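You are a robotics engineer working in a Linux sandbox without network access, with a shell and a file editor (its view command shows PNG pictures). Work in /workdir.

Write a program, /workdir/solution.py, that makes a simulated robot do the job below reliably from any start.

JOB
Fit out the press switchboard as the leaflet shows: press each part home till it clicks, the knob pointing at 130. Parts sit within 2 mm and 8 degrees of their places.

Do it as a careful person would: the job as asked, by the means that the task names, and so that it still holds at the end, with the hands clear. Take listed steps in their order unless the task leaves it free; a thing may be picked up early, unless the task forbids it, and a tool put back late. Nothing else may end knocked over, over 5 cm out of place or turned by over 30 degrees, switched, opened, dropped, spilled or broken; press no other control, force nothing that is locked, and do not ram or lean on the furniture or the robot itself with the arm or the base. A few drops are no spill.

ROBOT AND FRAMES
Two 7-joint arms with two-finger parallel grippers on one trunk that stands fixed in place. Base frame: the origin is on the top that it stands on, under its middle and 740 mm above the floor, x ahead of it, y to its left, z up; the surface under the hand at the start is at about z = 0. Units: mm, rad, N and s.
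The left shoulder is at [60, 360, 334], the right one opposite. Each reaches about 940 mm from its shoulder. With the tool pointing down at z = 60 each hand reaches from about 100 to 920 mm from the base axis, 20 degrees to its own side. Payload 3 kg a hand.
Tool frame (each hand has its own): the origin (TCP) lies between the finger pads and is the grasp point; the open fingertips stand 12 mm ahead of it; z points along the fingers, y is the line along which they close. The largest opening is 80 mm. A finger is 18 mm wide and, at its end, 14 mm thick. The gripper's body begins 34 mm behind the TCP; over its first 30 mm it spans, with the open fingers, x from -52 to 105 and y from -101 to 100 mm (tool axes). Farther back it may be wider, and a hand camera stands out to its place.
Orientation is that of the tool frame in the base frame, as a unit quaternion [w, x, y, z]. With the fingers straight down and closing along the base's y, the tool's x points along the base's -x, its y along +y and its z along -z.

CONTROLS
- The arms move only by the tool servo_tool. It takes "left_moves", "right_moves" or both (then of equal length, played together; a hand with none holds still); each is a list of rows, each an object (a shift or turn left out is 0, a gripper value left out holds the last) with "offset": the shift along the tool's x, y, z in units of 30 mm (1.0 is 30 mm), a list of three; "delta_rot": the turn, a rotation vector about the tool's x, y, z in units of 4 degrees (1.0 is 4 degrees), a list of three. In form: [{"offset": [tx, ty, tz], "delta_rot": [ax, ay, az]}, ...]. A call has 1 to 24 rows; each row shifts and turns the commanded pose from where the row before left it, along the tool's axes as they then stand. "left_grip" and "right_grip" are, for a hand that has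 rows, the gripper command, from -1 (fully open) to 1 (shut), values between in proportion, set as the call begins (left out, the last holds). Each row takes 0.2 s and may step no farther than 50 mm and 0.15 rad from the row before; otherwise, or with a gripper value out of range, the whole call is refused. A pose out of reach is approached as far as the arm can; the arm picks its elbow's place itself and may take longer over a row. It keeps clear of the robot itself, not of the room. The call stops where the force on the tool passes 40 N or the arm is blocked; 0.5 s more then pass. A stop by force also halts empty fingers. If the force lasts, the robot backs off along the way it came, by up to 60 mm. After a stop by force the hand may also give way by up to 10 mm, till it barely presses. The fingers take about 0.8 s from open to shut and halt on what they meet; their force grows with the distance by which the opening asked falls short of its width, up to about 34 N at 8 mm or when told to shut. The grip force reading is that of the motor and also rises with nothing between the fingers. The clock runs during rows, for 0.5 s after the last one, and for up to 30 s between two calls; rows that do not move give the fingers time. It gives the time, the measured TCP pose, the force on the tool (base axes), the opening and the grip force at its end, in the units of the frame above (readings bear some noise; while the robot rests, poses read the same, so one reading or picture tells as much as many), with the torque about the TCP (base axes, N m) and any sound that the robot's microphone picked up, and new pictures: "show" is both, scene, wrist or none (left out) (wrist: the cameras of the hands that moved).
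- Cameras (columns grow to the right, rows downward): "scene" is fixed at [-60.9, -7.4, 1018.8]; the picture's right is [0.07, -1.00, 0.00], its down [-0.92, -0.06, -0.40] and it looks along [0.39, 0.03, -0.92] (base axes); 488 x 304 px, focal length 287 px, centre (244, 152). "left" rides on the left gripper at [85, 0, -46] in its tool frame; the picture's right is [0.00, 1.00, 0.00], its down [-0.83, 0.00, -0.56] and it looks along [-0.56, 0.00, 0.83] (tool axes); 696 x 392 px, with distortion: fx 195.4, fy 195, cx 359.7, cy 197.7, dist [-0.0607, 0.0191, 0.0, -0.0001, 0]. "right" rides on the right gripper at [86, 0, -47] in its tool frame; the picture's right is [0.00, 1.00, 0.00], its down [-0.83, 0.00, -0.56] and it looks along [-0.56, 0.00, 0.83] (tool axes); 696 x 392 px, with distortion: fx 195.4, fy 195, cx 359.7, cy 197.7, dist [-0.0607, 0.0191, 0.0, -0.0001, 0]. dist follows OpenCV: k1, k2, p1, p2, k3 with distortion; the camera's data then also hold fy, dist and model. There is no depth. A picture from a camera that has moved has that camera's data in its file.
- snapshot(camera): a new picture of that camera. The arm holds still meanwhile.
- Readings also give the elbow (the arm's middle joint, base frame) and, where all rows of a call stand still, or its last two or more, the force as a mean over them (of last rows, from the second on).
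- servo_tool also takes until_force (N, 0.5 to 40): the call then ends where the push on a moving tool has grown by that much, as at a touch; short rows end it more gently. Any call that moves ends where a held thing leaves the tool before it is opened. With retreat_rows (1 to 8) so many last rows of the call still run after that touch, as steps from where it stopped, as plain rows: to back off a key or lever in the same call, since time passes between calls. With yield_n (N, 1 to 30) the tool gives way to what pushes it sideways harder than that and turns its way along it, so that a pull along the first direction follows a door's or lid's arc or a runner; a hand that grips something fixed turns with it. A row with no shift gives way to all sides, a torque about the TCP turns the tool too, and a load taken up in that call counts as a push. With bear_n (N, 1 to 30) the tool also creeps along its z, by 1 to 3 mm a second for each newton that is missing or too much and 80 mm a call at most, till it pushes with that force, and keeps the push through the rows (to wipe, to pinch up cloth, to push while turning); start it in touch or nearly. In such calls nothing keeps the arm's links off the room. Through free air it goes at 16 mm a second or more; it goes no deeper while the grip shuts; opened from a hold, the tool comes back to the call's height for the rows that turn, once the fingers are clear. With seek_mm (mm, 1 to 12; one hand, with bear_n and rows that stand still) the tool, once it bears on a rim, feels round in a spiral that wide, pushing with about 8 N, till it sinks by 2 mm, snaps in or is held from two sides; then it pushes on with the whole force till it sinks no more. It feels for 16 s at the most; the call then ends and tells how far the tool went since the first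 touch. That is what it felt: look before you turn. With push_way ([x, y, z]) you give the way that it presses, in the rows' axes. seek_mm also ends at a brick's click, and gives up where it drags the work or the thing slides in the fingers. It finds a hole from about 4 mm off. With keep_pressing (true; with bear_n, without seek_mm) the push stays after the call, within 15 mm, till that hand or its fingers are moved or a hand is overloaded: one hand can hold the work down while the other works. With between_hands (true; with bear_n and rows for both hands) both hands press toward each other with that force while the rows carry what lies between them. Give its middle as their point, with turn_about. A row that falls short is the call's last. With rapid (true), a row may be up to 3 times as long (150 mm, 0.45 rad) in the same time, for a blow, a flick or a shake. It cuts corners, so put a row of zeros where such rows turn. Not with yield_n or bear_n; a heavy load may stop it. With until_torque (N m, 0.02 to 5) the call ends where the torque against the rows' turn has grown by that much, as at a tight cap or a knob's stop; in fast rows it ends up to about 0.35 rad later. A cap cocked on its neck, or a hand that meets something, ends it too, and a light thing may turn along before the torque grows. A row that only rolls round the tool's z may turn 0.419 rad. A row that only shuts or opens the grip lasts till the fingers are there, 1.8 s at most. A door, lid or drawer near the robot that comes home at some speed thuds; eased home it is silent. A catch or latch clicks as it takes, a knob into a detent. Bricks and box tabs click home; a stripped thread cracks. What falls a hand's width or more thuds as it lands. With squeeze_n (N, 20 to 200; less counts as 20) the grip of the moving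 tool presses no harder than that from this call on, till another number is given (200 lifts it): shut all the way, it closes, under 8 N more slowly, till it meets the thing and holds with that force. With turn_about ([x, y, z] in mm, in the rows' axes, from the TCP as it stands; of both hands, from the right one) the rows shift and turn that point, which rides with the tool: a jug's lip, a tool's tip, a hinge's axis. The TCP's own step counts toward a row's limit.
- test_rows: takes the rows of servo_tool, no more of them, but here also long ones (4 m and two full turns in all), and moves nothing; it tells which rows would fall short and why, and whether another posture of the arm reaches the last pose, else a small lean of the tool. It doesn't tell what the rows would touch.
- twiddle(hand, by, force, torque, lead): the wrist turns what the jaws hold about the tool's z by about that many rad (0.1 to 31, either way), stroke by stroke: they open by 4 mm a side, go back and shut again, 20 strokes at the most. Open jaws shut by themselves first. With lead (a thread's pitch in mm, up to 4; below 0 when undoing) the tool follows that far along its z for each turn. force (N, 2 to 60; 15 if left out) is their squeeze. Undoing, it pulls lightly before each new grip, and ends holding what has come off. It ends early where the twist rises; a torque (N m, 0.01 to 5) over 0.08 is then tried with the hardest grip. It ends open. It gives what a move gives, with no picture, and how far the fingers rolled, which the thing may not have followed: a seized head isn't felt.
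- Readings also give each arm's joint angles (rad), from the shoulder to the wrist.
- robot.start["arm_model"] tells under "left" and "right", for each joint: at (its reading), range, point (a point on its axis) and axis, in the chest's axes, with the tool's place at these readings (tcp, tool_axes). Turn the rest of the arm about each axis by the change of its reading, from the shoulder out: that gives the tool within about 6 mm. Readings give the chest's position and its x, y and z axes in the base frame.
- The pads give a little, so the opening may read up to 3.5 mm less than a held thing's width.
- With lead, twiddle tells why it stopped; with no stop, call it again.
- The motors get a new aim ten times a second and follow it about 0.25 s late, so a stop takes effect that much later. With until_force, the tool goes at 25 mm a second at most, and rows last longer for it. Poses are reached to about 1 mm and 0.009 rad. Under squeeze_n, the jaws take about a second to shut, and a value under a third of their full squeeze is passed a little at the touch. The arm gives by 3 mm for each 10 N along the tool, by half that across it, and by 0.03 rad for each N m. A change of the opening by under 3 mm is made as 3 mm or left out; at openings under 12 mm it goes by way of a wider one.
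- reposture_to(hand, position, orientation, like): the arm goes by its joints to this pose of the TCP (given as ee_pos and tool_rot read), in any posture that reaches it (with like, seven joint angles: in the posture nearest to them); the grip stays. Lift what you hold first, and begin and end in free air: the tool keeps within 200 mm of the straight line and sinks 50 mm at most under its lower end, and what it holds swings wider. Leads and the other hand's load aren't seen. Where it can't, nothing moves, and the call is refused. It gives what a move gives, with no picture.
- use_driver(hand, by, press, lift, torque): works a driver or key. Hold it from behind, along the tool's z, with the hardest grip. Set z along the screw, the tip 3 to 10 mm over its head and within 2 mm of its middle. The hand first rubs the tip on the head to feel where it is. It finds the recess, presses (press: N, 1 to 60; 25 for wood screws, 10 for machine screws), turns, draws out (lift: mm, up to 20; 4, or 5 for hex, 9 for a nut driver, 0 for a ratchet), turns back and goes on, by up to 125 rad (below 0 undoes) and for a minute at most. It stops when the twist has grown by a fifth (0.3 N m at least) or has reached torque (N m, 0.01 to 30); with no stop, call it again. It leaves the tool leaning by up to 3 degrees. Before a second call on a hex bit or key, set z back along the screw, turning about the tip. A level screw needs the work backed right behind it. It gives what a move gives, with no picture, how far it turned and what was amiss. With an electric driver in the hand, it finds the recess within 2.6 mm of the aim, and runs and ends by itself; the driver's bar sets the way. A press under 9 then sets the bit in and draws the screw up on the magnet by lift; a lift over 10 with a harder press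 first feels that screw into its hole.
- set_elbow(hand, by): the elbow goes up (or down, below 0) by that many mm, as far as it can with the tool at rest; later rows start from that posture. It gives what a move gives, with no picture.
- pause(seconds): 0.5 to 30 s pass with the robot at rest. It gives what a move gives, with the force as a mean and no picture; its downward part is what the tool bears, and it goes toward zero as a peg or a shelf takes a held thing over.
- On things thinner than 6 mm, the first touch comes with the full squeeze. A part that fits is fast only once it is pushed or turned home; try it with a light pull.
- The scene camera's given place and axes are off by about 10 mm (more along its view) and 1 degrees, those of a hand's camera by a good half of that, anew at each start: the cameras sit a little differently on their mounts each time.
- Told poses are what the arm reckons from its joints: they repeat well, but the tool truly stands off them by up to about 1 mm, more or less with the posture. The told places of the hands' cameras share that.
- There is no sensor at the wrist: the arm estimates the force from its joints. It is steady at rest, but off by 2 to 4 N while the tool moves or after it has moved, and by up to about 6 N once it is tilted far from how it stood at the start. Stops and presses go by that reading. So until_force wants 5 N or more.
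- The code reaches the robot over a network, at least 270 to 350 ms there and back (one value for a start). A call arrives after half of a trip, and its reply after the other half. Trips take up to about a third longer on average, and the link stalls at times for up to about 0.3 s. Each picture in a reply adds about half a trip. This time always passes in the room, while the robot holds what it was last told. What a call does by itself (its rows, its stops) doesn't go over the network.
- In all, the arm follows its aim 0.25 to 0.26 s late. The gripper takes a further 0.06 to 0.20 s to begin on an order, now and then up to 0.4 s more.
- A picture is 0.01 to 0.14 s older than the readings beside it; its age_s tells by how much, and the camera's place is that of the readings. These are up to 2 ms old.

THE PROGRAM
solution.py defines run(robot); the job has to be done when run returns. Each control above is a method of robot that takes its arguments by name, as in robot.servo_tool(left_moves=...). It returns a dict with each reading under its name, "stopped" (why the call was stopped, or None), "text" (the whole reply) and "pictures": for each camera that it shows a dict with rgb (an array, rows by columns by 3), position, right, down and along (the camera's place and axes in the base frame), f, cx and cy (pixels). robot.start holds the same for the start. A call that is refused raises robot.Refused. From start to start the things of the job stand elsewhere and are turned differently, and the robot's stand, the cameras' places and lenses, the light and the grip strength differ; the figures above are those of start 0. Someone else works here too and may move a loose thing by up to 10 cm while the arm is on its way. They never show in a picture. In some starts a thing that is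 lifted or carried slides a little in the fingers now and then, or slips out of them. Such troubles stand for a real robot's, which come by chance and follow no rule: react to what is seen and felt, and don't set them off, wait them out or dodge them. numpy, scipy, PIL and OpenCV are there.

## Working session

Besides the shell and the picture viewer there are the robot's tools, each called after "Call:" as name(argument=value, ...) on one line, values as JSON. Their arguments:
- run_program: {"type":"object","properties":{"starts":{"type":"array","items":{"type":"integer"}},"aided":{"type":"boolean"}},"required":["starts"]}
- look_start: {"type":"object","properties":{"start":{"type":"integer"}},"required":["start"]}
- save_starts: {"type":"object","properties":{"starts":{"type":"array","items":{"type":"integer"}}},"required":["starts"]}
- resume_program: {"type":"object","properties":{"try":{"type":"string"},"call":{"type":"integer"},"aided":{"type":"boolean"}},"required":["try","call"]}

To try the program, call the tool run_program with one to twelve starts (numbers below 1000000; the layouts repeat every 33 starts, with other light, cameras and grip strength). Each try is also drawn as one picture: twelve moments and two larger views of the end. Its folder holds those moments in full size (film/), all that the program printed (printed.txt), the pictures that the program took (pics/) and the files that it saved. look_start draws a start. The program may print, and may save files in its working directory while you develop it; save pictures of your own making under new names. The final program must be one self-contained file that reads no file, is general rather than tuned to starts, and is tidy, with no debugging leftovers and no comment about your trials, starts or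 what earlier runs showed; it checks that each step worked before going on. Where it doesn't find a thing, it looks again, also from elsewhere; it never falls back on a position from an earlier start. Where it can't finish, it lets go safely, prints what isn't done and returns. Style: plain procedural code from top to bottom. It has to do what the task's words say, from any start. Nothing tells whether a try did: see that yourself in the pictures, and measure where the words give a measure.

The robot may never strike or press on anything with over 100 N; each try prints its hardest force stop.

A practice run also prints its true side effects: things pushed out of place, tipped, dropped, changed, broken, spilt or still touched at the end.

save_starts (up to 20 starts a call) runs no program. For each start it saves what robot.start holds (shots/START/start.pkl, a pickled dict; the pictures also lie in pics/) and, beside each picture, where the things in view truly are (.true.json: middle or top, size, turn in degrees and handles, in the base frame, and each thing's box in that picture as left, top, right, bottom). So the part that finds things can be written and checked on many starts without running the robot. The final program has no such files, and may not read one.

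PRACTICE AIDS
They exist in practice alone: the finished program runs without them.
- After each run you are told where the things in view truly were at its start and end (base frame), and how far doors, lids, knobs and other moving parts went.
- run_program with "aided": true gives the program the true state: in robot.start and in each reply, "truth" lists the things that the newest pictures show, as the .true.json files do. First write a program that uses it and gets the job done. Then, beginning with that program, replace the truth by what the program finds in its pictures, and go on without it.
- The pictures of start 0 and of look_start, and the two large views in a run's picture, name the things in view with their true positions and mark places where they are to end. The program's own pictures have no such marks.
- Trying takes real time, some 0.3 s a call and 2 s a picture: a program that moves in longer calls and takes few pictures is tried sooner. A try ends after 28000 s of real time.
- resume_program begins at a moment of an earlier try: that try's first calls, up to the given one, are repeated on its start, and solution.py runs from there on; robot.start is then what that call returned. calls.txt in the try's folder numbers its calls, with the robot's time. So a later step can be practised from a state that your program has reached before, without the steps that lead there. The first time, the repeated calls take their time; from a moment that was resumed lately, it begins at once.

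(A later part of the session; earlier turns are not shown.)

View /workdir/tmp/sc0.png

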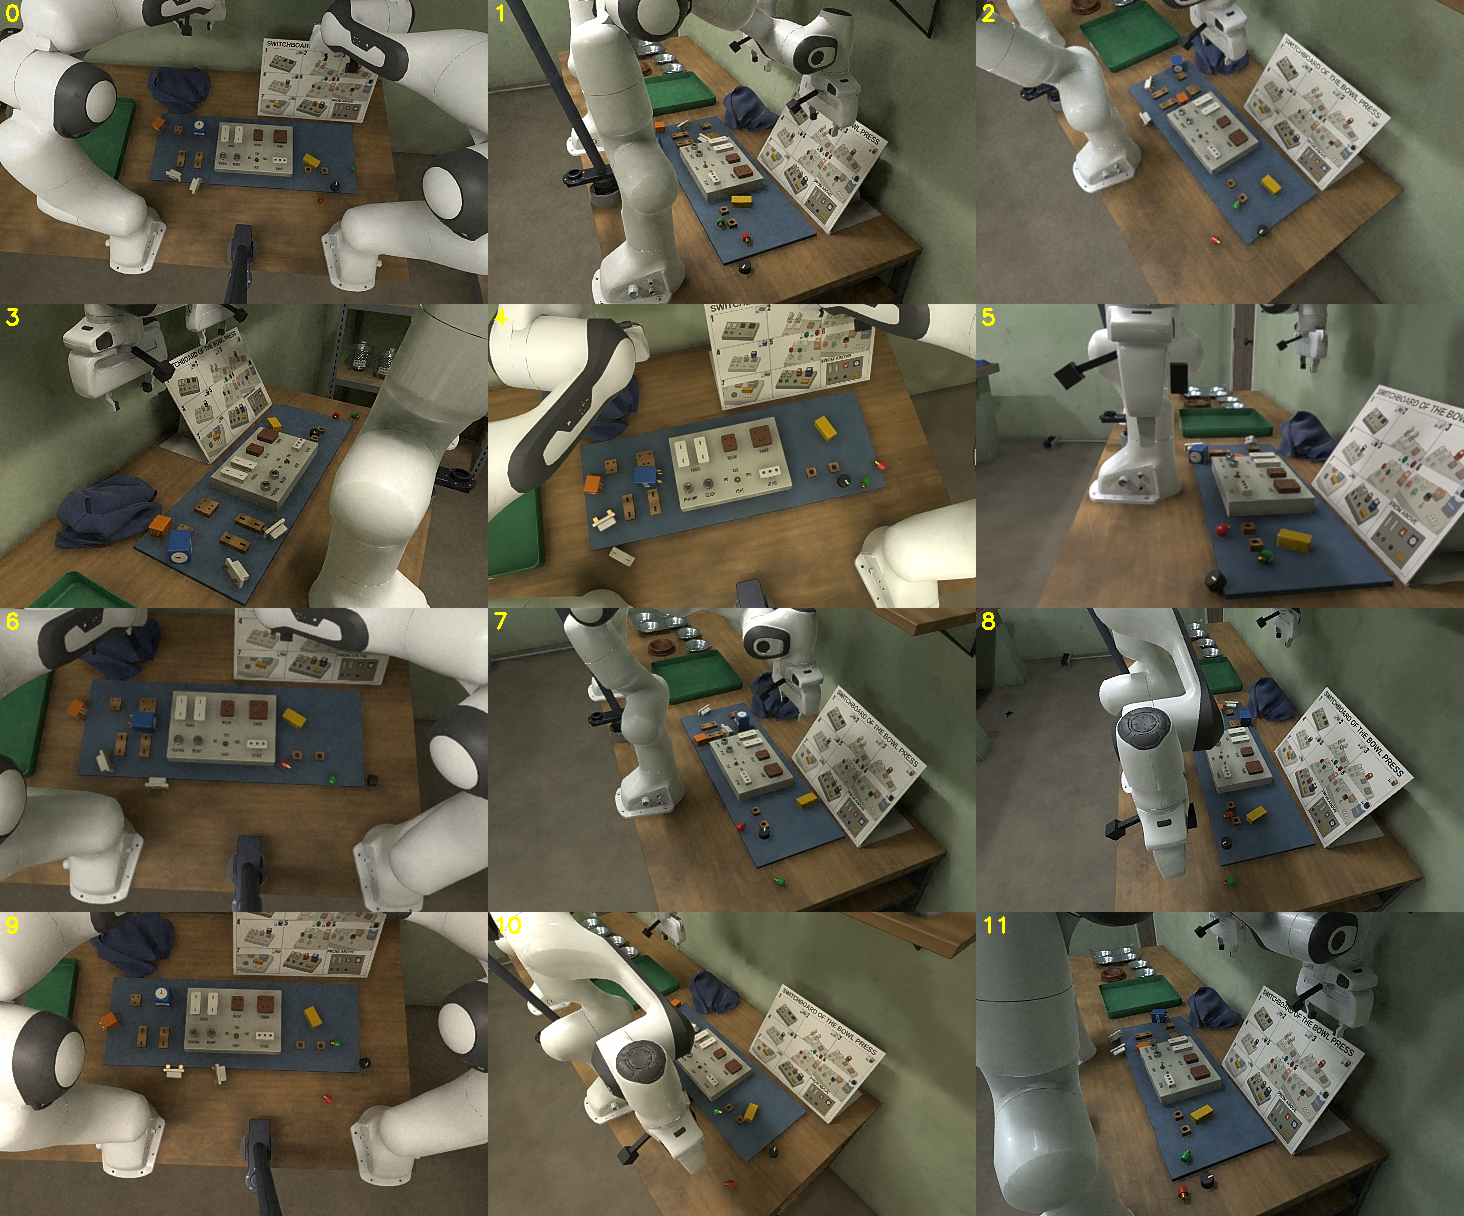

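```bash
cd /workdir; python3 -c "
import json,collections
rows=collections.defaultdict(list)
for s in range(33):
    th={}
    for c in ['scene','left','right']:
        t=json.load(open(f'shots/{s}/pics/000_{c}.true.json'))
        for x in t['things']:
            th[(x['name'],tuple(x['centre']))]=x
    for (n,c),x in th.items(): rows[n].append((s,c,x.get('yaw'),x.get('tilt'),x.get('foot_top_z')))
for n in rows:
    print('==',n,len(rows[n]))
    print('; '.join(f'{s}:{int(c[0])},{int(c[1])},{int(c[2])} y{y} t{t}' for s,c,y,t,f in rows[n]))
"
```

```text
== fuse carrier 66
0:212,181,20 y131.0 t100; 0:242,266,24 y-20.0 t106; 1:386,181,24 y-158.0 t107; 1:346,313,24 y126.0 t106; 2:303,-136,24 y142.0 t106; 2:207,-272,14 y175.0 t71; 3:270,416,24 y-119.0 t106; 3:249,276,24 y162.0 t106; 4:289,312,24 y-162.0 t106; 4:193,283,19 y141.0 t180; 5:186,-100,24 y-79.0 t106; 5:385,-33,22 y56.0 t108; 6:206,244,12 y0.0 t95; 6:260,384,24 y-63.0 t106; 7:327,4,24 y-62.0 t106; 7:361,-156,24 y9.0 t106; 8:401,-12,24 y-109.0 t106; 8:230,-133,26 y92.0 t68; 9:206,117,19 y-128.0 t103; 9:212,249,12 y180.0 t106; 10:419,-269,35 y-154.0 t0; 10:204,-537,19 y162.0 t180; 11:207,287,19 y-131.0 t104; 11:209,394,20 y140.0 t107; 12:428,453,24 y115.0 t106; 12:201,-23,19 y-170.0 t180; 13:372,268,24 y-103.0 t106; 13:209,-20,12 y-174.0 t106; 14:212,230,12 y-180.0 t106; 14:384,251,24 y80.0 t106; 15:417,-105,24 y-146.0 t106; 15:403,1,24 y2.0 t106; 16:231,-159,24 y112.0 t106; 16:412,-75,24 y-160.0 t106; 17:253,285,24 y-101.0 t106; 17:353,226,24 y-2.0 t106; 18:356,270,24 y-53.0 t106; 18:209,67,19 y-124.0 t93; 19:203,261,19 y167.0 t180; 19:438,415,24 y73.0 t106; 20:248,-149,24 y72.0 t106; 20:165,-499,12 y-178.0 t106; 21:244,-83,24 y-145.0 t106; 21:471,-41,24 y-179.0 t106; 22:459,28,12 y81.0 t106; 22:272,-33,24 y-48.0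 t106; 23:273,-120,24 y-150.0 t106; 23:418,-269,24 y176.0 t105; 24:186,126,19 y-149.0 t180; 24:472,308,24 y4.0 t106; 25:361,172,24 y14.0 t106; 25:183,89,12 y170.0 t106; 26:449,256,24 y-90.0 t106; 26:292,436,24 y60.0 t106; 27:462,349,24 y161.0 t106; 27:244,231,24 y-97.0 t106; 28:138,-218,12 y177.0 t106; 28:275,-27,24 y12.0 t106; 29:478,303,24 y-180.0 t106; 29:211,274,14 y177.0 t43; 30:303,-225,24 y-90.0 t106; 30:212,-383,20 y-133.0 t102; 31:201,140,14 y142.0 t67; 31:234,263,24 y-68.0 t106; 32:337,-13,14 y112.0 t43; 32:234,-111,24 y-86.0 t106
== heater relay 33
0:451,354,27 y76.0 t90; 1:253,322,27 y-142.0 t90; 2:362,-289,27 y-61.0 t90; 3:475,403,27 y100.0 t90; 4:390,327,27 y17.0 t90; 5:296,-246,28 y-48.0 t91; 6:411,477,22 y90.0 t97; 7:248,-178,27 y168.0 t90; 8:337,-41,28 y167.0 t91; 9:351,454,27 y108.0 t90; 10:443,-91,27 y91.0 t90; 11:284,245,27 y-178.0 t90; 12:235,187,27 y-174.0 t90; 13:234,162,27 y159.0 t90; 14:239,364,27 y-163.0 t90; 15:291,-41,27 y67.0 t90; 16:209,-254,23 y-180.0 t101; 17:528,144,21 y0.0 t80; 18:234,170,27 y165.0 t90; 19:401,482,21 y90.0 t79; 20:313,-98,27 y-50.0 t90; 21:208,-151,23 y180.0 t99; 22:450,-115,27 y-140.0 t90; 23:200,-169,27 y116.0 t90; 24:329,343,27 y70.0 t90; 25:377,284,27 y-132.0 t90; 26:385,377,27 y110.0 t90; 27:432,237,27 y158.0 t90; 28:211,-17,27 y157.0 t90; 29:211,144,23 y180.0 t97; 30:291,-129,27 y-19.0 t90; 31:232,327,27 y-165.0 t90; 32:322,-245,27 y168.0 t90
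== press timer 33
0:425,190,49 y-90.0 t0; 1:198,191,28 y180.0 t85; 2:445,-108,34 y73.0 t90; 3:402,420,34 y92.0 t90; 4:374,187,34 y174.0 t90; 5:193,-194,34 y163.0 t90; 6:372,298,34 y99.0 t90; 7:425,-160,49 y-90.0 t0; 8:425,-152,34 y15.0 t90; 9:425,290,49 y-90.0 t0; 10:202,-395,29 y-180.0 t80; 11:409,452,34 y77.0 t90; 12:335,457,34 y98.0 t90; 13:412,346,34 y73.0 t90; 14:467,322,34 y85.0 t90; 15:156,-256,30 y173.0 t106; 16:469,-240,34 y-33.0 t90; 17:349,348,34 y97.0 t90; 18:313,410,34 y134.0 t90; 19:312,441,34 y80.0 t90; 20:472,-198,34 y5.0 t90; 21:346,-27,34 y121.0 t90; 22:224,-347,34 y177.0 t90; 23:190,-304,34 y161.0 t90; 24:400,383,28 y90.0 t73; 25:212,257,31 y-180.0 t99; 26:219,180,33 y-180.0 t107; 27:203,154,29 y-180.0 t82; 28:262,-135,49 y43.0 t0; 29:355,444,34 y90.0 t90; 30:375,-119,34 y117.0 t90; 31:377,394,34 y133.0 t90; 32:173,-171,34 y171.0 t90
== red pilot lamp 33
0:191,-266,15 y-10.0 t180; 1:312,-353,23 y0.0 t94; 2:161,-787,11 y22.0 t94; 3:285,-288,23 y-28.0 t94; 4:282,-396,23 y150.0 t94; 5:200,-625,23 y-57.0 t94; 6:272,-92,23 y129.0 t94; 7:237,-611,23 y139.0 t94; 8:232,-607,23 y-73.0 t94; 9:145,-199,11 y143.0 t94; 10:145,-864,11 y-138.0 t94; 11:238,-343,11 y-29.0 t94; 12:185,-246,11 y173.0 t94; 13:292,-191,23 y-21.0 t94; 14:231,-203,23 y112.0 t95; 15:232,-740,23 y174.0 t94; 16:240,-671,23 y-134.0 t94; 17:196,-247,11 y171.0 t94; 18:302,-342,11 y-151.0 t94; 19:275,-312,14 y38.0 t112; 20:276,-598,23 y-28.0 t94; 21:230,-778,15 y66.0 t180; 22:204,-558,16 y175.0 t144; 23:249,-772,23 y75.0 t94; 24:267,-207,23 y132.0 t94; 25:264,-229,23 y-120.0 t94; 26:240,-261,23 y-162.0 t94; 27:233,-192,23 y-151.0 t94; 28:149,-641,15 y-137.0 t180; 29:255,-340,11 y135.0 t94; 30:185,-749,11 y173.0 t94; 31:191,-56,11 y-122.0 t94; 32:180,-576,23 y173.0 t94
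== green pilot lamp 32
0:312,-387,23 y-62.0 t94; 1:271,-267,23 y153.0 t94; 2:272,-739,23 y-75.0 t94; 3:230,-342,11 y-117.0 t94; 4:244,-345,23 y37.0 t94; 5:255,-728,23 y-23.0 t94; 6:239,-213,23 y71.0 t94; 7:262,-811,11 y40.0 t94; 8:186,-798,11 y98.0 t94; 9:309,-222,23 y-167.0 t94; 10:262,-658,23 y50.0 t94; 11:275,-260,23 y156.0 t94; 12:248,-220,23 y-16.0 t94; 13:241,-358,23 y23.0 t94; 15:116,-569,11 y-45.0 t94; 16:313,-736,23 y-65.0 t94; 17:310,-325,23 y-78.0 t94; 18:307,-257,23 y144.0 t94; 19:230,-152,23 y-98.0 t94; 20:254,-734,23 y-172.0 t94; 21:264,-578,23 y11.0 t94; 22:198,-620,11 y158.0 t94; 23:156,-674,11 y13.0 t94; 24:214,-401,11 y179.0 t94; 25:212,-325,11 y-11.0 t94; 26:199,-107,15 y-157.0 t180; 27:212,-339,11 y-8.0 t94; 28:138,-730,11 y129.0 t94; 29:236,-134,23 y-41.0 t94; 30:244,-660,23 y126.0 t94; 31:231,-113,23 y88.0 t94; 32:213,-711,23 y116.0 t94
== heat knob 33
0:244,-317,22 y-95.0 t0; 1:271,-431,10 y129.0 t0; 2:284,-844,22 y106.0 t0; 3:311,-151,22 y16.0 t0; 4:261,-295,22 y111.0 t0; 5:163,-772,17 y-157.0 t32; 6:242,-320,16 y176.0 t90; 7:288,-659,22 y-32.0 t0; 8:204,-694,22 y116.0 t0; 9:253,-312,16 y44.0 t31; 10:313,-880,10 y-61.0 t0; 11:299,-335,10 y-88.0 t0; 12:264,-310,17 y-72.0 t38; 13:262,-270,22 y171.0 t0; 14:239,-276,22 y14.0 t0; 15:203,-591,22 y75.0 t0; 16:204,-788,15 y90.0 t90; 17:262,-420,10 y17.0 t0; 18:253,-288,22 y-161.0 t0; 19:237,-289,22 y-64.0 t0; 20:240,-782,22 y102.0 t0; 21:184,-717,10 y-84.0 t180; 22:205,-715,16 y84.0 t90; 23:186,-810,22 y87.0 t0; 24:240,-263,22 y14.0 t0; 25:276,-325,22 y-72.0 t0; 26:204,-206,10 y-75.0 t0; 27:285,-390,22 y-25.0 t0; 28:220,-585,22 y55.0 t0; 29:244,-197,22 y30.0 t0; 30:253,-775,22 y50.0 t0; 31:253,-327,10 y-109.0 t0; 32:263,-783,22 y-104.0 t0
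== terminal cover 33
0:334,-232,23 y59.0 t0; 1:362,-207,23 y-24.0 t0; 2:399,-748,23 y94.0 t0; 3:444,-133,23 y136.0 t0; 4:408,-288,23 y19.0 t0; 5:325,-680,23 y148.0 t0; 6:404,-111,23 y-122.0 t0; 7:463,-594,23 y-174.0 t0; 8:316,-626,23 y22.0 t0; 9:387,-157,23 y27.0 t0; 10:347,-733,23 y-153.0 t0; 11:361,-148,23 y-166.0 t0; 12:425,-105,23 y-73.0 t0; 13:349,-276,23 y-76.0 t0; 14:354,-141,23 y-144.0 t0; 15:398,-615,23 y-90.0 t0; 16:466,-662,23 y-19.0 t0; 17:439,-247,23 y-63.0 t0; 18:456,-98,23 y160.0 t0; 19:377,-124,23 y6.0 t0; 20:418,-629,23 y47.0 t0; 21:335,-602,23 y-53.0 t0; 22:430,-645,23 y-126.0 t0; 23:400,-672,23 y9.0 t0; 24:386,-202,23 y14.0 t0; 25:357,-285,23 y-39.0 t0; 26:370,-126,23 y-30.0 t0; 27:362,-208,23 y-10.0 t0; 28:317,-638,23 y126.0 t0; 29:458,-156,23 y167.0 t0; 30:454,-686,23 y-24.0 t0; 31:383,-121,23 y65.0 t0; 32:300,-630,23 y-144.0 t0
== switchboard leaflet 22
0:620,-235,133 y-91.0 t0; 1:623,-196,133 y-88.0 t0; 2:627,-644,133 y-92.0 t0; 3:621,-82,133 y-90.0 t0; 4:624,-244,133 y-90.0 t0; 6:623,-151,133 y-90.0 t0; 7:617,-587,133 y-91.0 t0; 9:626,-122,133 y-90.0 t0; 11:613,-143,133 y-90.0 t0; 12:626,-173,133 y-90.0 t0; 13:621,-198,133 y-93.0 t0; 14:619,-144,133 y-89.0 t0; 17:610,-220,133 y-90.0 t0; 18:619,-120,133 y-90.0 t0; 19:617,-145,133 y-89.0 t0; 21:620,-582,133 y-93.0 t0; 24:618,-225,133 y-92.0 t0; 25:630,-230,133 y-89.0 t0; 26:623,-128,133 y-92.0 t0; 27:625,-214,133 y-89.0 t0; 29:627,-93,133 y-90.0 t0; 31:619,-107,133 y-90.0 t0
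== blue work shorts 33
0:626,319,33 yNone tNone; 1:626,319,33 yNone tNone; 2:626,-130,33 yNone tNone; 3:626,420,33 yNone tNone; 4:626,319,33 yNone tNone; 5:576,-81,33 yNone tNone; 6:626,420,33 yNone tNone; 7:626,-30,33 yNone tNone; 8:576,-31,33 yNone tNone; 9:626,419,33 yNone tNone; 10:626,-130,33 yNone tNone; 11:626,419,33 yNone tNone; 12:626,419,33 yNone tNone; 13:626,319,33 yNone tNone; 14:626,420,33 yNone tNone; 15:576,-31,33 yNone tNone; 16:626,-80,33 yNone tNone; 17:626,320,33 yNone tNone; 18:626,420,33 yNone tNone; 19:626,420,33 yNone tNone; 20:626,-80,33 yNone tNone; 21:626,-30,33 yNone tNone; 22:626,-30,33 yNone tNone; 23:576,-131,33 yNone tNone; 24:626,319,33 yNone tNone; 25:626,320,33 yNone tNone; 26:626,419,33 yNone tNone; 27:626,319,33 yNone tNone; 28:576,-31,33 yNone tNone; 29:626,419,33 yNone tNone; 30:626,-130,33 yNone tNone; 31:626,420,33 yNone tNone; 32:576,-81,33 yNone tNone
== press switchboard 25
0:365,-20,41 y-90.0 t0; 1:365,-20,41 y-90.0 t0; 2:365,-470,41 y-90.0 t0; 3:365,80,41 y-90.0 t0; 4:365,-20,41 y-90.0 t0; 6:365,80,41 y-90.0 t0; 7:365,-370,41 y-90.0 t0; 9:365,80,41 y-90.0 t0; 11:365,80,41 y-90.0 t0; 12:365,80,41 y-90.0 t0; 13:365,-20,41 y-90.0 t0; 14:365,80,41 y-90.0 t0; 16:365,-420,41 y-90.0 t0; 17:365,-20,41 y-90.0 t0; 18:365,80,41 y-90.0 t0; 19:365,80,41 y-90.0 t0; 21:365,-370,41 y-90.0 t0; 22:365,-370,41 y-90.0 t0; 24:365,-20,41 y-90.0 t0; 25:365,-20,41 y-90.0 t0; 26:365,80,41 y-90.0 t0; 27:365,-20,41 y-90.0 t0; 29:365,80,41 y-90.0 t0; 30:365,-470,41 y-90.0 t0; 31:365,80,41 y-90.0 t0
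== electrical parts board 24
1:365,-20,13 y-90.0 t0; 2:365,-470,13 y-90.0 t0; 3:365,80,13 y-90.0 t0; 4:365,-20,13 y-90.0 t0; 6:365,80,13 y-90.0 t0; 7:365,-370,13 y-90.0 t0; 9:365,80,13 y-90.0 t0; 11:365,80,13 y-90.0 t0; 12:365,80,13 y-90.0 t0; 13:365,-20,13 y-90.0 t0; 14:365,80,13 y-90.0 t0; 16:365,-420,13 y-90.0 t0; 17:365,-20,13 y-90.0 t0; 18:365,80,13 y-90.0 t0; 19:365,80,13 y-90.0 t0; 21:365,-370,13 y-90.0 t0; 22:365,-370,13 y-90.0 t0; 24:365,-20,13 y-90.0 t0; 25:365,-20,13 y-90.0 t0; 26:365,80,13 y-90.0 t0; 27:365,-20,13 y-90.0 t0; 29:365,80,13 y-90.0 t0; 30:365,-470,13 y-90.0 t0; 31:365,80,13 y-90.0 t0
== green tray 2
10:380,192,20 y-90.0 t0; 22:380,292,20 y-90.0 t0
```

View /workdir/tmp/sc1.png

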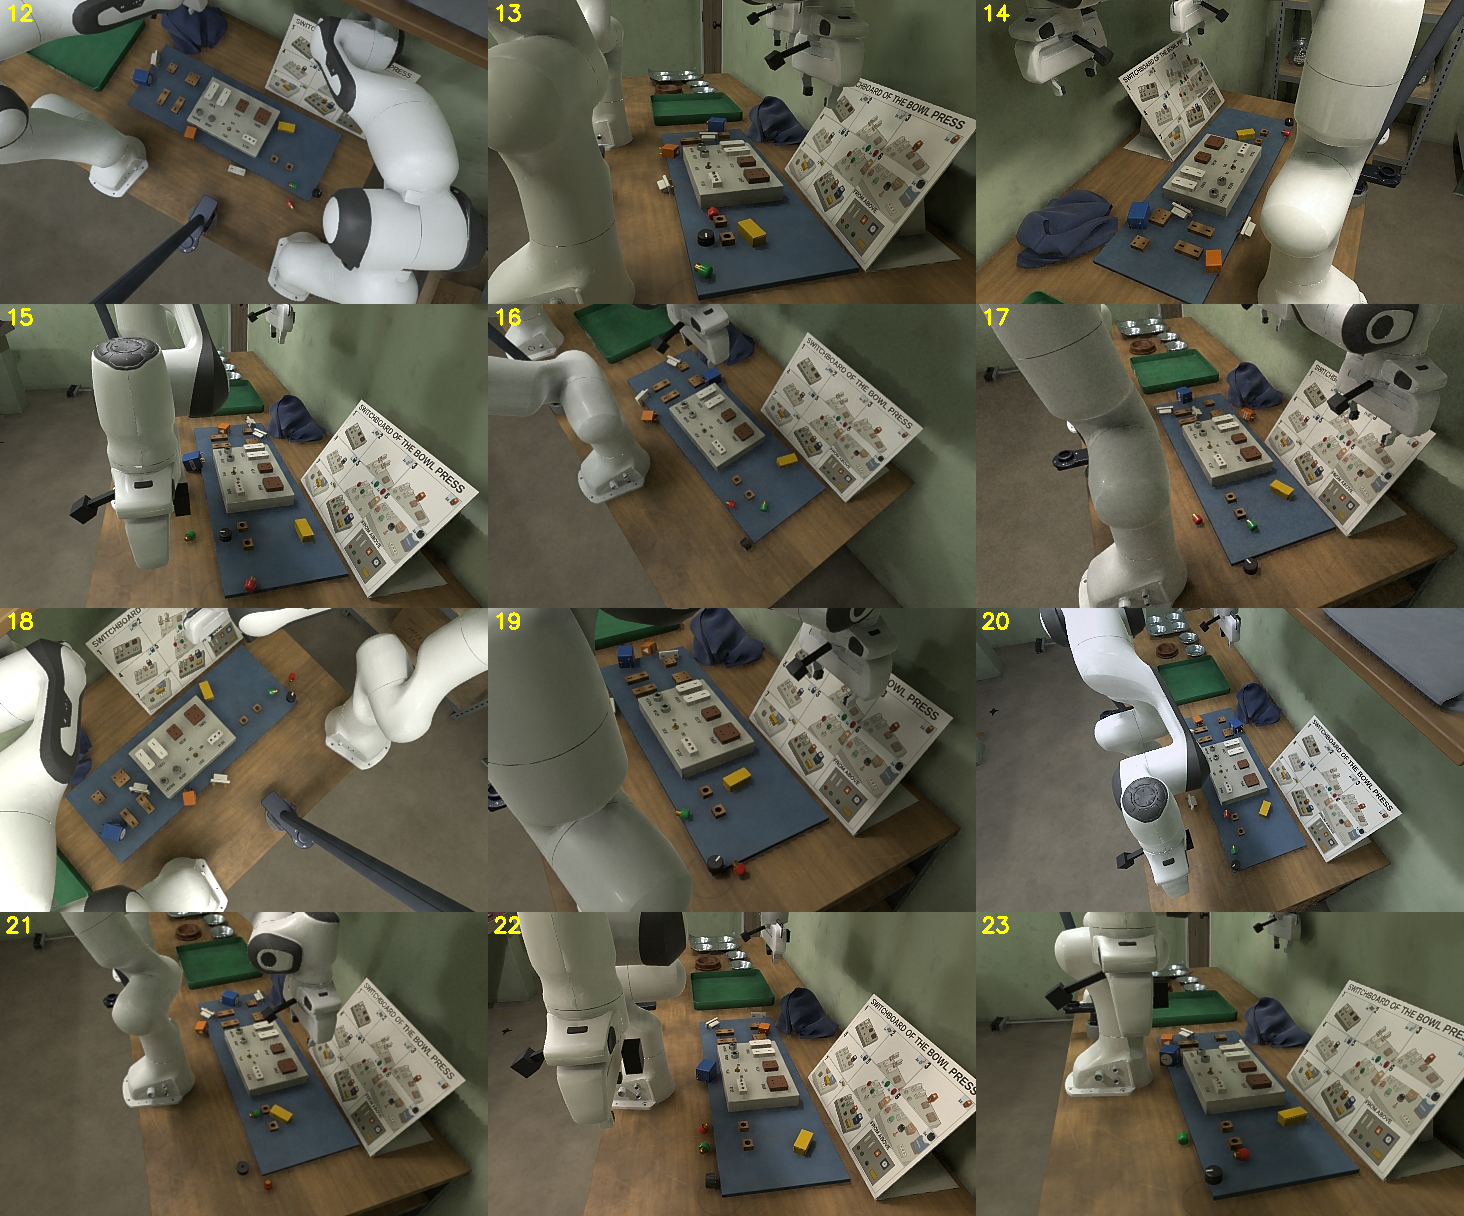

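View /workdir/tmp/sc2.png

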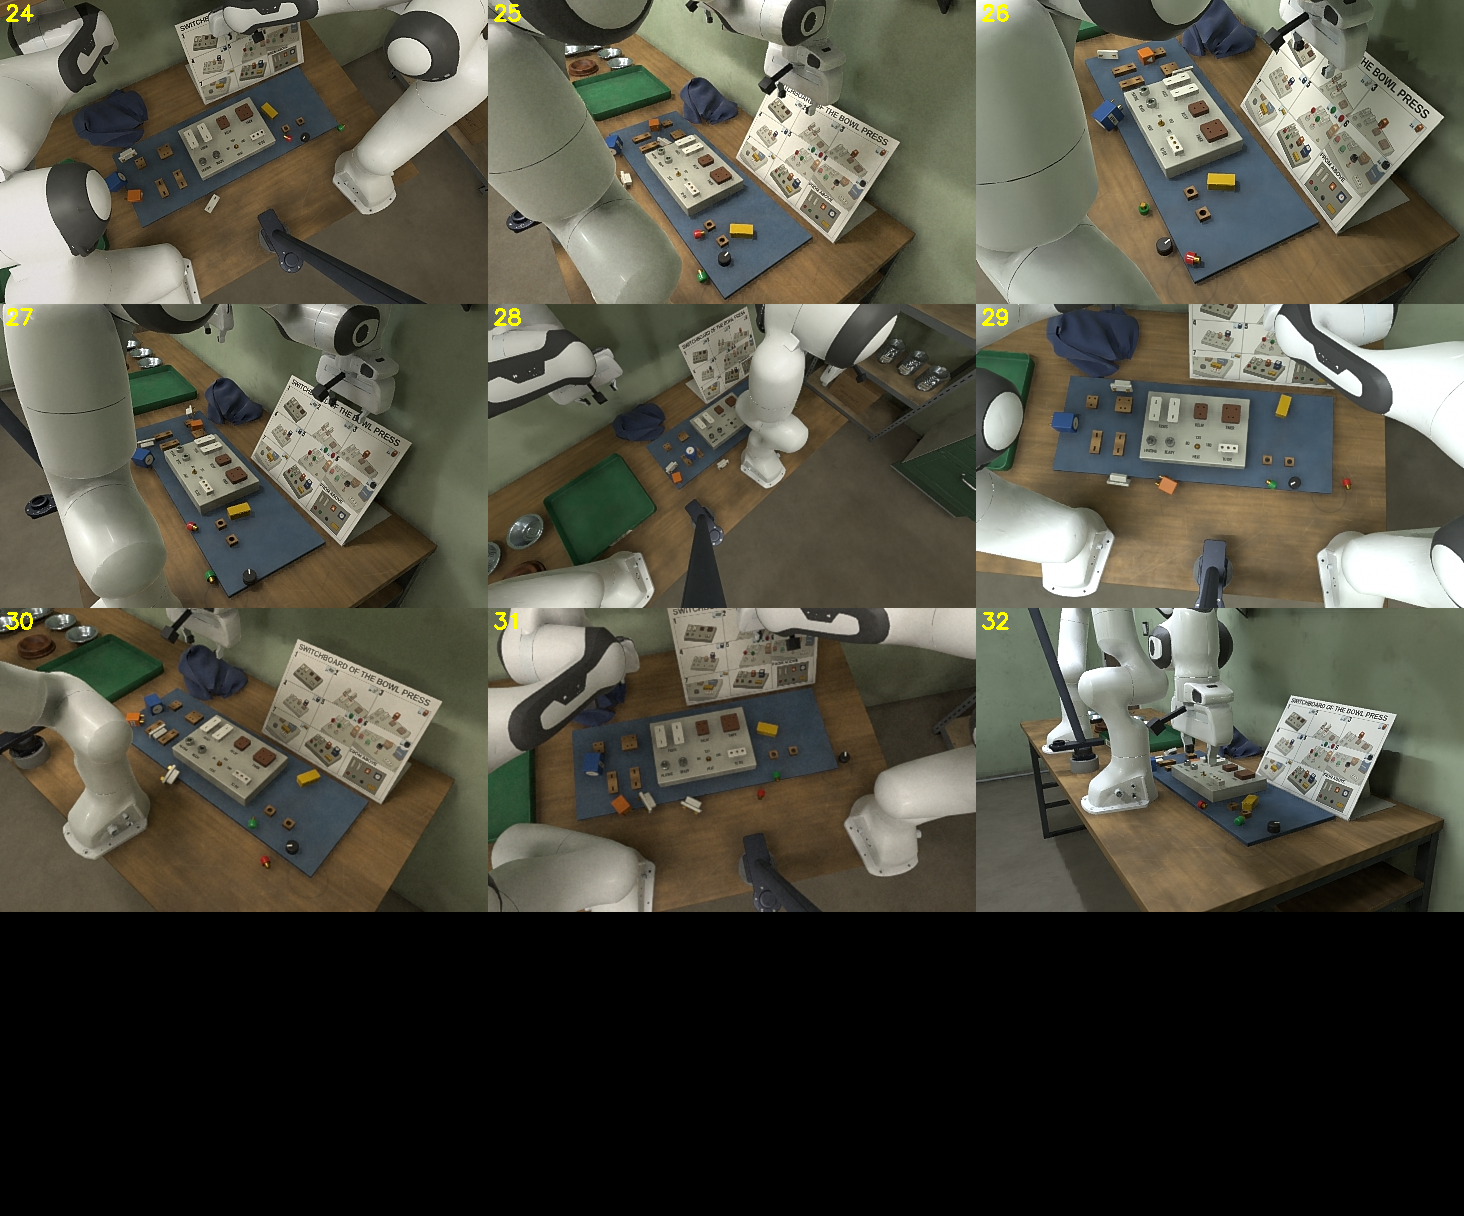

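```bash
mkdir -p /workdir/dev && cd /workdir && cat > dev/base0.py <<'EOF'
import numpy as np, cv2, pickle, time
from scipy.spatial.transform import Rotation as Rot

def q2R(q): return Rot.from_quat([q[1],q[2],q[3],q[0]]).as_matrix()
def R2q(R):
    q=Rot.from_matrix(R).as_quat(); return [float(q[3]),float(q[0]),float(q[1]),float(q[2])]
def unit(v):
    v=np.asarray(v,float); return v/np.linalg.norm(v)
CAM_P=np.array([85.,0,-46.])
CAM_R=np.array([[0,1,0],[-0.8266,0,-0.5628],[-0.5628,0,0.8266]]).T  # columns right, down, along in tool
def cam_pose(eye,target,down):
    a=unit(np.array(target,float)-eye); d=np.array(down,float); d=unit(d-a*(d@a)); r=np.cross(d,a)
    Rc=np.array([r,d,a]).T
    R=Rc@CAM_R.T
    R=Rot.from_matrix(R).as_matrix()
    return np.array(eye,float)-R@CAM_P,R
def rows_to(p0,R0,p1,R1,step=45.,turn=0.14):
    rv=Rot.from_matrix(R0.T@R1).as_rotvec()
    n=max(1,int(np.ceil(max(np.linalg.norm(p1-p0)/step,np.linalg.norm(rv)/turn))))
    rows=[];R=R0.copy()
    for i in range(n):
        rows.append({'offset':[float(x) for x in R.T@(p1-p0)/n/30],'delta_rot':[float(x) for x in np.degrees(rv)/n/4]})
        R=R@Rot.from_rotvec(rv/n).as_matrix()
    return rows
EOF
cat dev/base0.py > solution.py; cat >> solution.py <<'EOF'

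def run(robot):
    st=[robot.start]; shots=[]
    def go(h,p,R):
        for k in range(2):
            s=st[0]
            rows=rows_to(np.array(s[h+'_ee_pos']),q2R(s[h+'_tool_rot']),np.array(p,float),R)
            for i in range(0,len(rows),24):
                st[0]=robot.servo_tool(**{h+'_moves':rows[i:i+24]})
            s=st[0]
            print(h,k,np.round(p,1),s[h+'_ee_pos'],np.round(Rot.from_matrix(R.T@q2R(s[h+'_tool_rot'])).as_rotvec(),4),s['stopped'],s['time'],s[h+'_joint angles'])
    def snap(h):
        r=robot.snapshot(camera=h); shots.append(r['pictures'][h]); return r
    go('right',*cam_pose([330,-235,330],[620,-235,130],[0.57,0,0.82]))
    print(st[0]['text'])
    r=snap('right'); print(r['text'], r.keys())
    go('right',*cam_pose([440,-235,300],[620,-235,130],[0.57,0,0.82]))
    snap('right')
    go('right',*cam_pose([470,-130,230],[600,-130,120],[0.57,0,0.82]))
    snap('right')
    go('right',*cam_pose([470,-340,230],[600,-340,120],[0.57,0,0.82]))
    snap('right')
    go('right',*cam_pose([330,-20,230],[365,-20,50],[1,0,0]))
    snap('right')
    go('right',*cam_pose([260,-290,200],[300,-290,10],[1,0,0]))
    snap('right')
    go('left',*cam_pose([280,250,220],[330,250,10],[1,0,0]))
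    snap('left')
    print(robot.test_rows(left_moves=[{'offset':[0,0,-30]}]))
    pickle.dump(shots,open('shots.pkl','wb'))
EOF
```

```text
(no output)
```

Call:
run_program(starts=[0], aided=true)

```text
start 0: the program ran to its end; ended at 28 s after 22 calls; force stops 0; side effects: none; picture: runs/004_start0/film.png
truly, at the start (base frame, mm): fuse carrier middle [212.0, 181.0, 20.0], turned 131.0 degrees; fuse carrier middle [242.0, 266.0, 24.0], turned -20.0 degrees; heater relay middle [451.0, 354.0, 27.0], turned 76.0 degrees; press timer middle [425.0, 190.0, 49.0], turned -90.0 degrees; red pilot lamp middle [191.0, -266.0, 15.0], turned -10.0 degrees; green pilot lamp middle [312.0, -387.0, 23.0], turned -62.0 degrees; heat knob middle [244.0, -317.0, 22.0], turned -95.0 degrees; terminal cover middle [334.0, -232.0, 23.0], turned 59.0 degrees; switchboard leaflet middle [620.0, -235.0, 133.0], turned -91.0 degrees; blue work shorts middle [626.0, 319.0, 33.0], its own corners (two of the hem, then the upper outer ends) [[574.0, 328.0, 1.0], [579.0, 211.0, 1.0], [687.0, 197.0, 3.0], [714.0, 346.0, 3.0]], the middle of its top edge [642.0, 241.0, 1.0], 18% lying open; press switchboard middle [365.0, -20.0, 41.0], turned -90.0 degrees
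truly, at the end (base frame, mm): fuse carrier middle [212.0, 181.0, 20.0], turned 131.0 degrees; fuse carrier middle [242.0, 266.0, 24.0], turned -20.0 degrees; heater relay middle [451.0, 354.0, 27.0], turned 76.0 degrees; press timer middle [425.0, 190.0, 49.0], turned -90.0 degrees; red pilot lamp middle [191.0, -266.0, 15.0], turned -10.0 degrees; green pilot lamp middle [312.0, -387.0, 23.0], turned -62.0 degrees; heat knob middle [244.0, -317.0, 22.0], turned -95.0 degrees; terminal cover middle [334.0, -232.0, 23.0], turned 59.0 degrees; press switchboard middle [365.0, -20.0, 41.0], turned -90.0 degrees; switchboard leaflet middle [620.0, -235.0, 133.0], turned -91.0 degrees; electrical parts board middle [365.0, -20.0, 13.0], turned -90.0 degrees; blue work shorts middle [626.0, 319.0, 33.0], its own corners (two of the hem, then the upper outer ends) [[574.0, 328.0, 1.0], [579.0, 211.0, 1.0], [687.0, 197.0, 3.0], [714.0, 346.0, 3.0]], the middle of its top edge [642.0, 241.0, 1.0], 18% lying open; green tray middle [380.0, 642.0, 20.0], turned -90.0 degrees
146.8] [343.4, 250.6, 147.0] [-0.0086  0.0002  0.0025] None 26.7 [0.218, -0.178, 0.108, 2.784, 0.161, 0.892, 0.194]
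{'stopped': None, 'text': 'left hand would fall short: row 1 (row 1: the arm is stretched; short by 363.0 mm and 0.0 rad; no clear posture reaches the last pose from here)', 'left hand would fall short': 'row 1 (row 1: the arm is stretched; short by 363.0 mm and 0.0 rad; no clear posture reaches the last pose from here)', 'truth': [{'name': 'fuse carrier', 'centre': [212.0, 181.0, 20.0], 'size': [24.0, 60.0, 37.0], 'yaw': 131.0, 'tilt': 100, 'foot_top_z': [-3.0, 44.0]}, {'name': 'fuse carrier', 'centre': [242.0, 266.0, 24.0], 'size': [24.0, 60.0, 37.0], 'yaw': -20.0, 'tilt': 106, 'foot_top_z': [7.0, 40.0]}, {'name': 'heater relay', 'centre': [451.0, 354.0, 27.0], 'size': [30.0, 36.0, 53.0], 'yaw': 76.0, 'tilt': 90, 'foot_top_z': [12.0, 42.0]}, {'name': 'press timer', 'centre': [425.0, 190.0, 49.0], 'size': [44.0, 44.0, 67.0], 'yaw': -90.0, 'tilt': 0, 'foot_top_z': [15.0, 82.0]}, {'name': 'red pilot lamp', 'centre': [191.0, -266.0, 15.0], 'size': [22.0, 22.0, 29.0], 'yaw': -10.0, 'tilt': 180, 'foot_top_z': [0.0, 29.0]}, {'name': 'green pilot lamp', 'centre': [312.0, -387.0, 23.0], 'size': [22.0, 22.0, 29.0], 'yaw': -62.0, 'tilt': 94, 'foot_top_z': [9.0, 37.0]}, {'name': 'heat knob', 'centre': [244.0, -317.0, 22.0], 'size': [32.0, 32.0, 20.0], 'yaw': -95.0, 'tilt': 0, 'foot_top_z': [12.0, 32.0]}, {'name': 'terminal cover', 'centre': [334.0, -232.0, 23.0], 'size': [59.0, 29.0, 22.0], 'yaw': 59.0, 'tilt': 0, 'foot_top_z': [12.0, 34.0]}, {'name': 'press switchboard', 'centre': [365.0, -20.0, 41.0], 'size': [280.0, 190.0, 57.0], 'yaw': -90.0, 'tilt': 0, 'foot_top_z': [12.0, 69.0]}, {'name': 'switchboard leaflet', 'centre': [620.0, -235.0, 133.0], 'size': [420.0, 193.0, 265.0], 'yaw': -91.0, 'tilt': 0, 'foot_top_z': [0.0, 265.0]}, {'name': 'electrical parts board', 'centre': [365.0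, -20.0, 13.0], 'size': [760.0, 280.0, 26.0], 'yaw': -90.0, 'tilt': 0, 'foot_top_z': [0.0, 26.0]}, {'name': 'blue work shorts', 'centre': [626.0, 319.0, 33.0], 'corners': [[506.0, 294.0, 1.0], [611.0, 185.0, 7.0], [744.0, 257.0, 10.0], [661.0, 440.0, 1.0]], 'top_z': 123.0, 'own_corners': [[574.0, 328.0, 1.0], [579.0, 211.0, 1.0], [687.0, 197.0, 3.0], [714.0, 346.0, 3.0]], 'lies_open': 0.18, 'neck': [642.0, 241.0, 1.0]}, {'name': 'green tray', 'centre': [380.0, 642.0, 20.0], 'size': [340.0, 340.0, 40.0], 'yaw': -90.0, 'tilt': 0, 'foot_top_z': [0.0, 40.0]}], 'pictures': {}}
```

```bash
cd /workdir; ls -R runs/004_start0; cut -c1-260 runs/004_start0/printed.txt | head -70; cat runs/004_start0/calls.txt | cut -c1-200; cat runs/004_start0/pics/*right.json | head -c 900
```

```text
runs/004_start0:
calls.txt
film
film.png
pics
printed.txt
shots.pkl
solution.py

runs/004_start0/film:
00_0s.png
01_0s.png
02_5s.png
03_5s.png
04_12s.png
05_12s.png
06_17s.png
07_17s.png
08_23s.png
09_23s.png
10_28s.png
11_28s.png

runs/004_start0/pics:
000_left.json
000_left.png
000_right.json
000_right.png
000_scene.json
000_scene.png
003_right.json
003_right.png
007_right.json
007_right.png
010_right.json
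010_right.png
014_right.json
014_right.png
018_right.json
018_right.png
022_right.json
022_right.png
025_left.json
025_left.png
right 0 [ 425.9 -235.   317.8] [425.6, -235.4, 318.0] [ 0.002  -0.0008 -0.0004] None 1.3 [0.178, -0.672, 0.199, 2.841, -0.007, 0.616, 0.363]
right 1 [ 425.9 -235.   317.8] [425.3, -234.4, 318.2] [-0.0004 -0.0008 -0.002 ] None 2.4 [0.18, -0.672, 0.199, 2.841, -0.007, 0.616, 0.363]
time: 2.4
left_ee_pos: [644.8, 195.7, 338.2]
left_tool_rot: [0.0, 0.0, 1.0, 0.0]
left_force: [-0.2, 0.8, -1.0]
left_wrist_torque: [-0.08, -0.11, -0.11]
left_gripper_width: 80.0
left_grasp_force: 0.1
left_joint angles: [0.194, 0.175, 0.086, 1.829, -0.016, 1.138, 0.284]
left_elbow: [192.0, 327.2, 630.9]
right_ee_pos: [425.3, -234.4, 318.2]
right_tool_rot: [0.184, -0.001, 0.983, 0.0]
right_force: [0.6, -0.6, -0.5]
right_wrist_torque: [0.09, -0.03, -0.14]
right_gripper_width: 80.0
right_grasp_force: 0.0
right_joint angles: [0.18, -0.672, 0.199, 2.841, -0.007, 0.616, 0.363]
right_elbow: [-74.0, -367.9, 632.0]
right joints allow a turn about the tool's z of: [2.443, -4.712]
chest position: [-0.1, -0.0, 333.9]
chest axes: [[1.0, 0.0, 0.0], [0.0, 1.0, 0.0], [0.0, 0.0, 1.0]]
taken dict_keys(['stopped', 'text', 'taken', 'truth', 'pictures'])
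right 0 [ 532.9 -235.   273.3] [533.5, -235.1, 272.1] [-0.0004  0.0059 -0.004 ] None 4.2 [0.106, -0.18, 0.162, 2.501, -0.044, 0.616, 0.3]
right 1 [ 532.9 -235.   273.3] [533.2, -235.0, 274.1] [-0.0013 -0.0082  0.0062] None 5.2 [0.105, -0.188, 0.164, 2.51, -0.051, 0.604, 0.314]
right 0 [ 564.2 -130.   208.4] [563.3, -130.6, 208.1] [-0.0017  0.0059  0.0023] None 7.8 [0.166, 0.115, 0.264, 2.356, -0.316, 0.452, 0.698]
right 1 [ 564.2 -130.   208.4] [564.1, -130.2, 208.1] [-0.0028 -0.002  -0.0057] None 8.8 [0.166, 0.117, 0.262, 2.358, -0.326, 0.44, 0.696]
right 0 [ 564.2 -340.   208.4] [564.2, -338.1, 209.3] [ 0.0003 -0.      0.002 ] None 11.8 [-0.051, -0.021, 0.094, 2.548, -0.03, 0.342, 0.072]
right 1 [ 564.2 -340.   208.4] [563.4, -341.2, 208.3] [ 0.0003 -0.002   0.002 ] None 13.5 [-0.052, -0.021, 0.091, 2.552, -0.023, 0.339, 0.059]
right 0 [389.9 -20.  154.2] [391.1, -20.8, 153.9] [0.0039 0.0032 0.0008] None 17.3 [0.295, 0.243, 0.424, 2.253, 0.197, 0.99, 0.59]
right 1 [389.9 -20.  154.2] [389.5, -19.7, 153.8] [-0.0039  0.0032 -0.0008] None 18.3 [0.293, 0.239, 0.428, 2.26, 0.206, 0.981, 0.581]
right 0 [ 321.1 -290.   125.1] [320.9, -289.3, 126.0] [ 0.0016 -0.0018  0.0024] None 21.6 [0.037, -0.187, 0.202, 2.871, 0.164, 0.841, 0.098]
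right 1 [ 321.1 -290.   125.1] [321.9, -289.3, 124.8] [ 0.0016 -0.0018  0.0024] None 22.6 [0.035, -0.18, 0.202, 2.868, 0.162, 0.838, 0.098]
left 0 [343.1 250.  146.8] [342.9, 249.6, 146.7] [ 0.0043 -0.0002 -0.0012] None 25.6 [0.22, -0.18, 0.106, 2.787, 0.175, 0.887, 0.188]
left 1 [343.1 250.  146.8] [343.4, 250.6, 147.0] [-0.0086  0.0002  0.0025] None 26.7 [0.218, -0.178, 0.108, 2.784, 0.161, 0.892, 0.194]
{'stopped': None, 'text': 'left hand would fall short: row 1 (row 1: the arm is stretched; short by 363.0 mm and 0.0 rad; no clear posture reaches the last pose from here)', 'left hand would fall short': 'row 1 (row 1: the arm is stretched; short by 363.0 mm a
1 1.3 s servo_tool
2 2.4 s servo_tool
3 2.7 s snapshot
4 4.2 s servo_tool
5 5.2 s servo_tool
6 5.5 s snapshot
7 7.8 s servo_tool
8 8.8 s servo_tool
9 9.1 s snapshot
10 11.8 s servo_tool
11 13.5 s servo_tool
12 13.8 s snapshot
13 17.3 s servo_tool
14 18.3 s servo_tool
15 18.6 s snapshot
16 21.6 s servo_tool
17 22.6 s servo_tool
18 22.9 s snapshot
19 25.6 s servo_tool
20 26.7 s servo_tool
21 27.0 s snapshot
22 27.5 s test_rows
{"position": [439.7, -250.4, 408.3], "right": [0.0003, 1.0, -0.0022], "down": [0.8262, 0.0009, 0.5633], "along": [0.5633, -0.002, -0.8262], "f": 195.4, "cx": 359.7, "cy": 197.7, "fy": 195.0, "dist": [-0.0607, 0.0191, 0.0, -0.0001, 0], "model": "radial", "age_s": 0.044}{"position": [327.7, -234.5, 331.8], "right": [0.0003, 1.0, -0.0015], "down": [0.568, 0.001, 0.823], "along": [0.823, -0.0012, -0.568], "f": 195.4, "cx": 359.7, "cy": 197.7, "fy": 195.0, "dist": [-0.0607, 0.0191, 0.0, -0.0001, 0], "model": "radial", "age_s": 0.031}{"position": [438.4, -234.6, 301.7], "right": [0.0075, 1.0, 0.0008], "down": [0.6825, -0.0057, 0.7308], "along": [0.7308, -0.0049, -0.6825], "f": 195.4, "cx": 359.7, "cy":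 197.7, "fy": 195.0, "dist": [-0.0607, 0.0191, 0.0, -0.0001, 0], "model": "radial", "age_s": 0.034}{"position": [468.4, -130.9, 232.3], "right": [-0.0045, 1.0, 0.0011], "down": [0.6457, 0.002, 0.
```

```bash
cd /workdir; cat > dev/mont.py <<'EOF'
import sys,cv2,numpy as np
# usage: mont.py out cols scale rot files...
out,cols,sc,rot=sys.argv[1],int(sys.argv[2]),float(sys.argv[3]),int(sys.argv[4])
ims=[]
for f in sys.argv[5:]:
    c=None
    if '@' in f: f,c=f.split('@'); c=[int(x) for x in c.split(',')]
    im=cv2.imread(f)
    if c: im=im[c[1]:c[3],c[0]:c[2]]
    if rot: im=im[::-1,::-1]
    im=cv2.resize(im,None,fx=sc,fy=sc,interpolation=cv2.INTER_CUBIC)
    cv2.putText(im,f.split('/')[-1][:-4],(3,14),0,0.45,(0,255,255),1)
    ims.append(im)
H=max(i.shape[0] for i in ims);W=max(i.shape[1] for i in ims)
ims=[cv2.copyMakeBorder(i,0,H-i.shape[0],0,W-i.shape[1],0) for i in ims]
while len(ims)%cols: ims.append(ims[0]*0)
cv2.imwrite(out,np.vstack([np.hstack(ims[i:i+cols]) for i in range(0,len(ims),cols)]))
EOF
P=runs/004_start0/pics; python3 dev/mont.py tmp/a.png 1 2.2 1 $P/010_right.png $P/014_right.png;  python3 dev/mont.py tmp/b.png 1 3 1 $P/018_right.png@150,20,570,330;  python3 dev/mont.py tmp/c.png 2 2.4 1 $P/025_left.png@200,30,520,330 $P/022_right.png@200,30,520,330
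```

```text
(no output)
```

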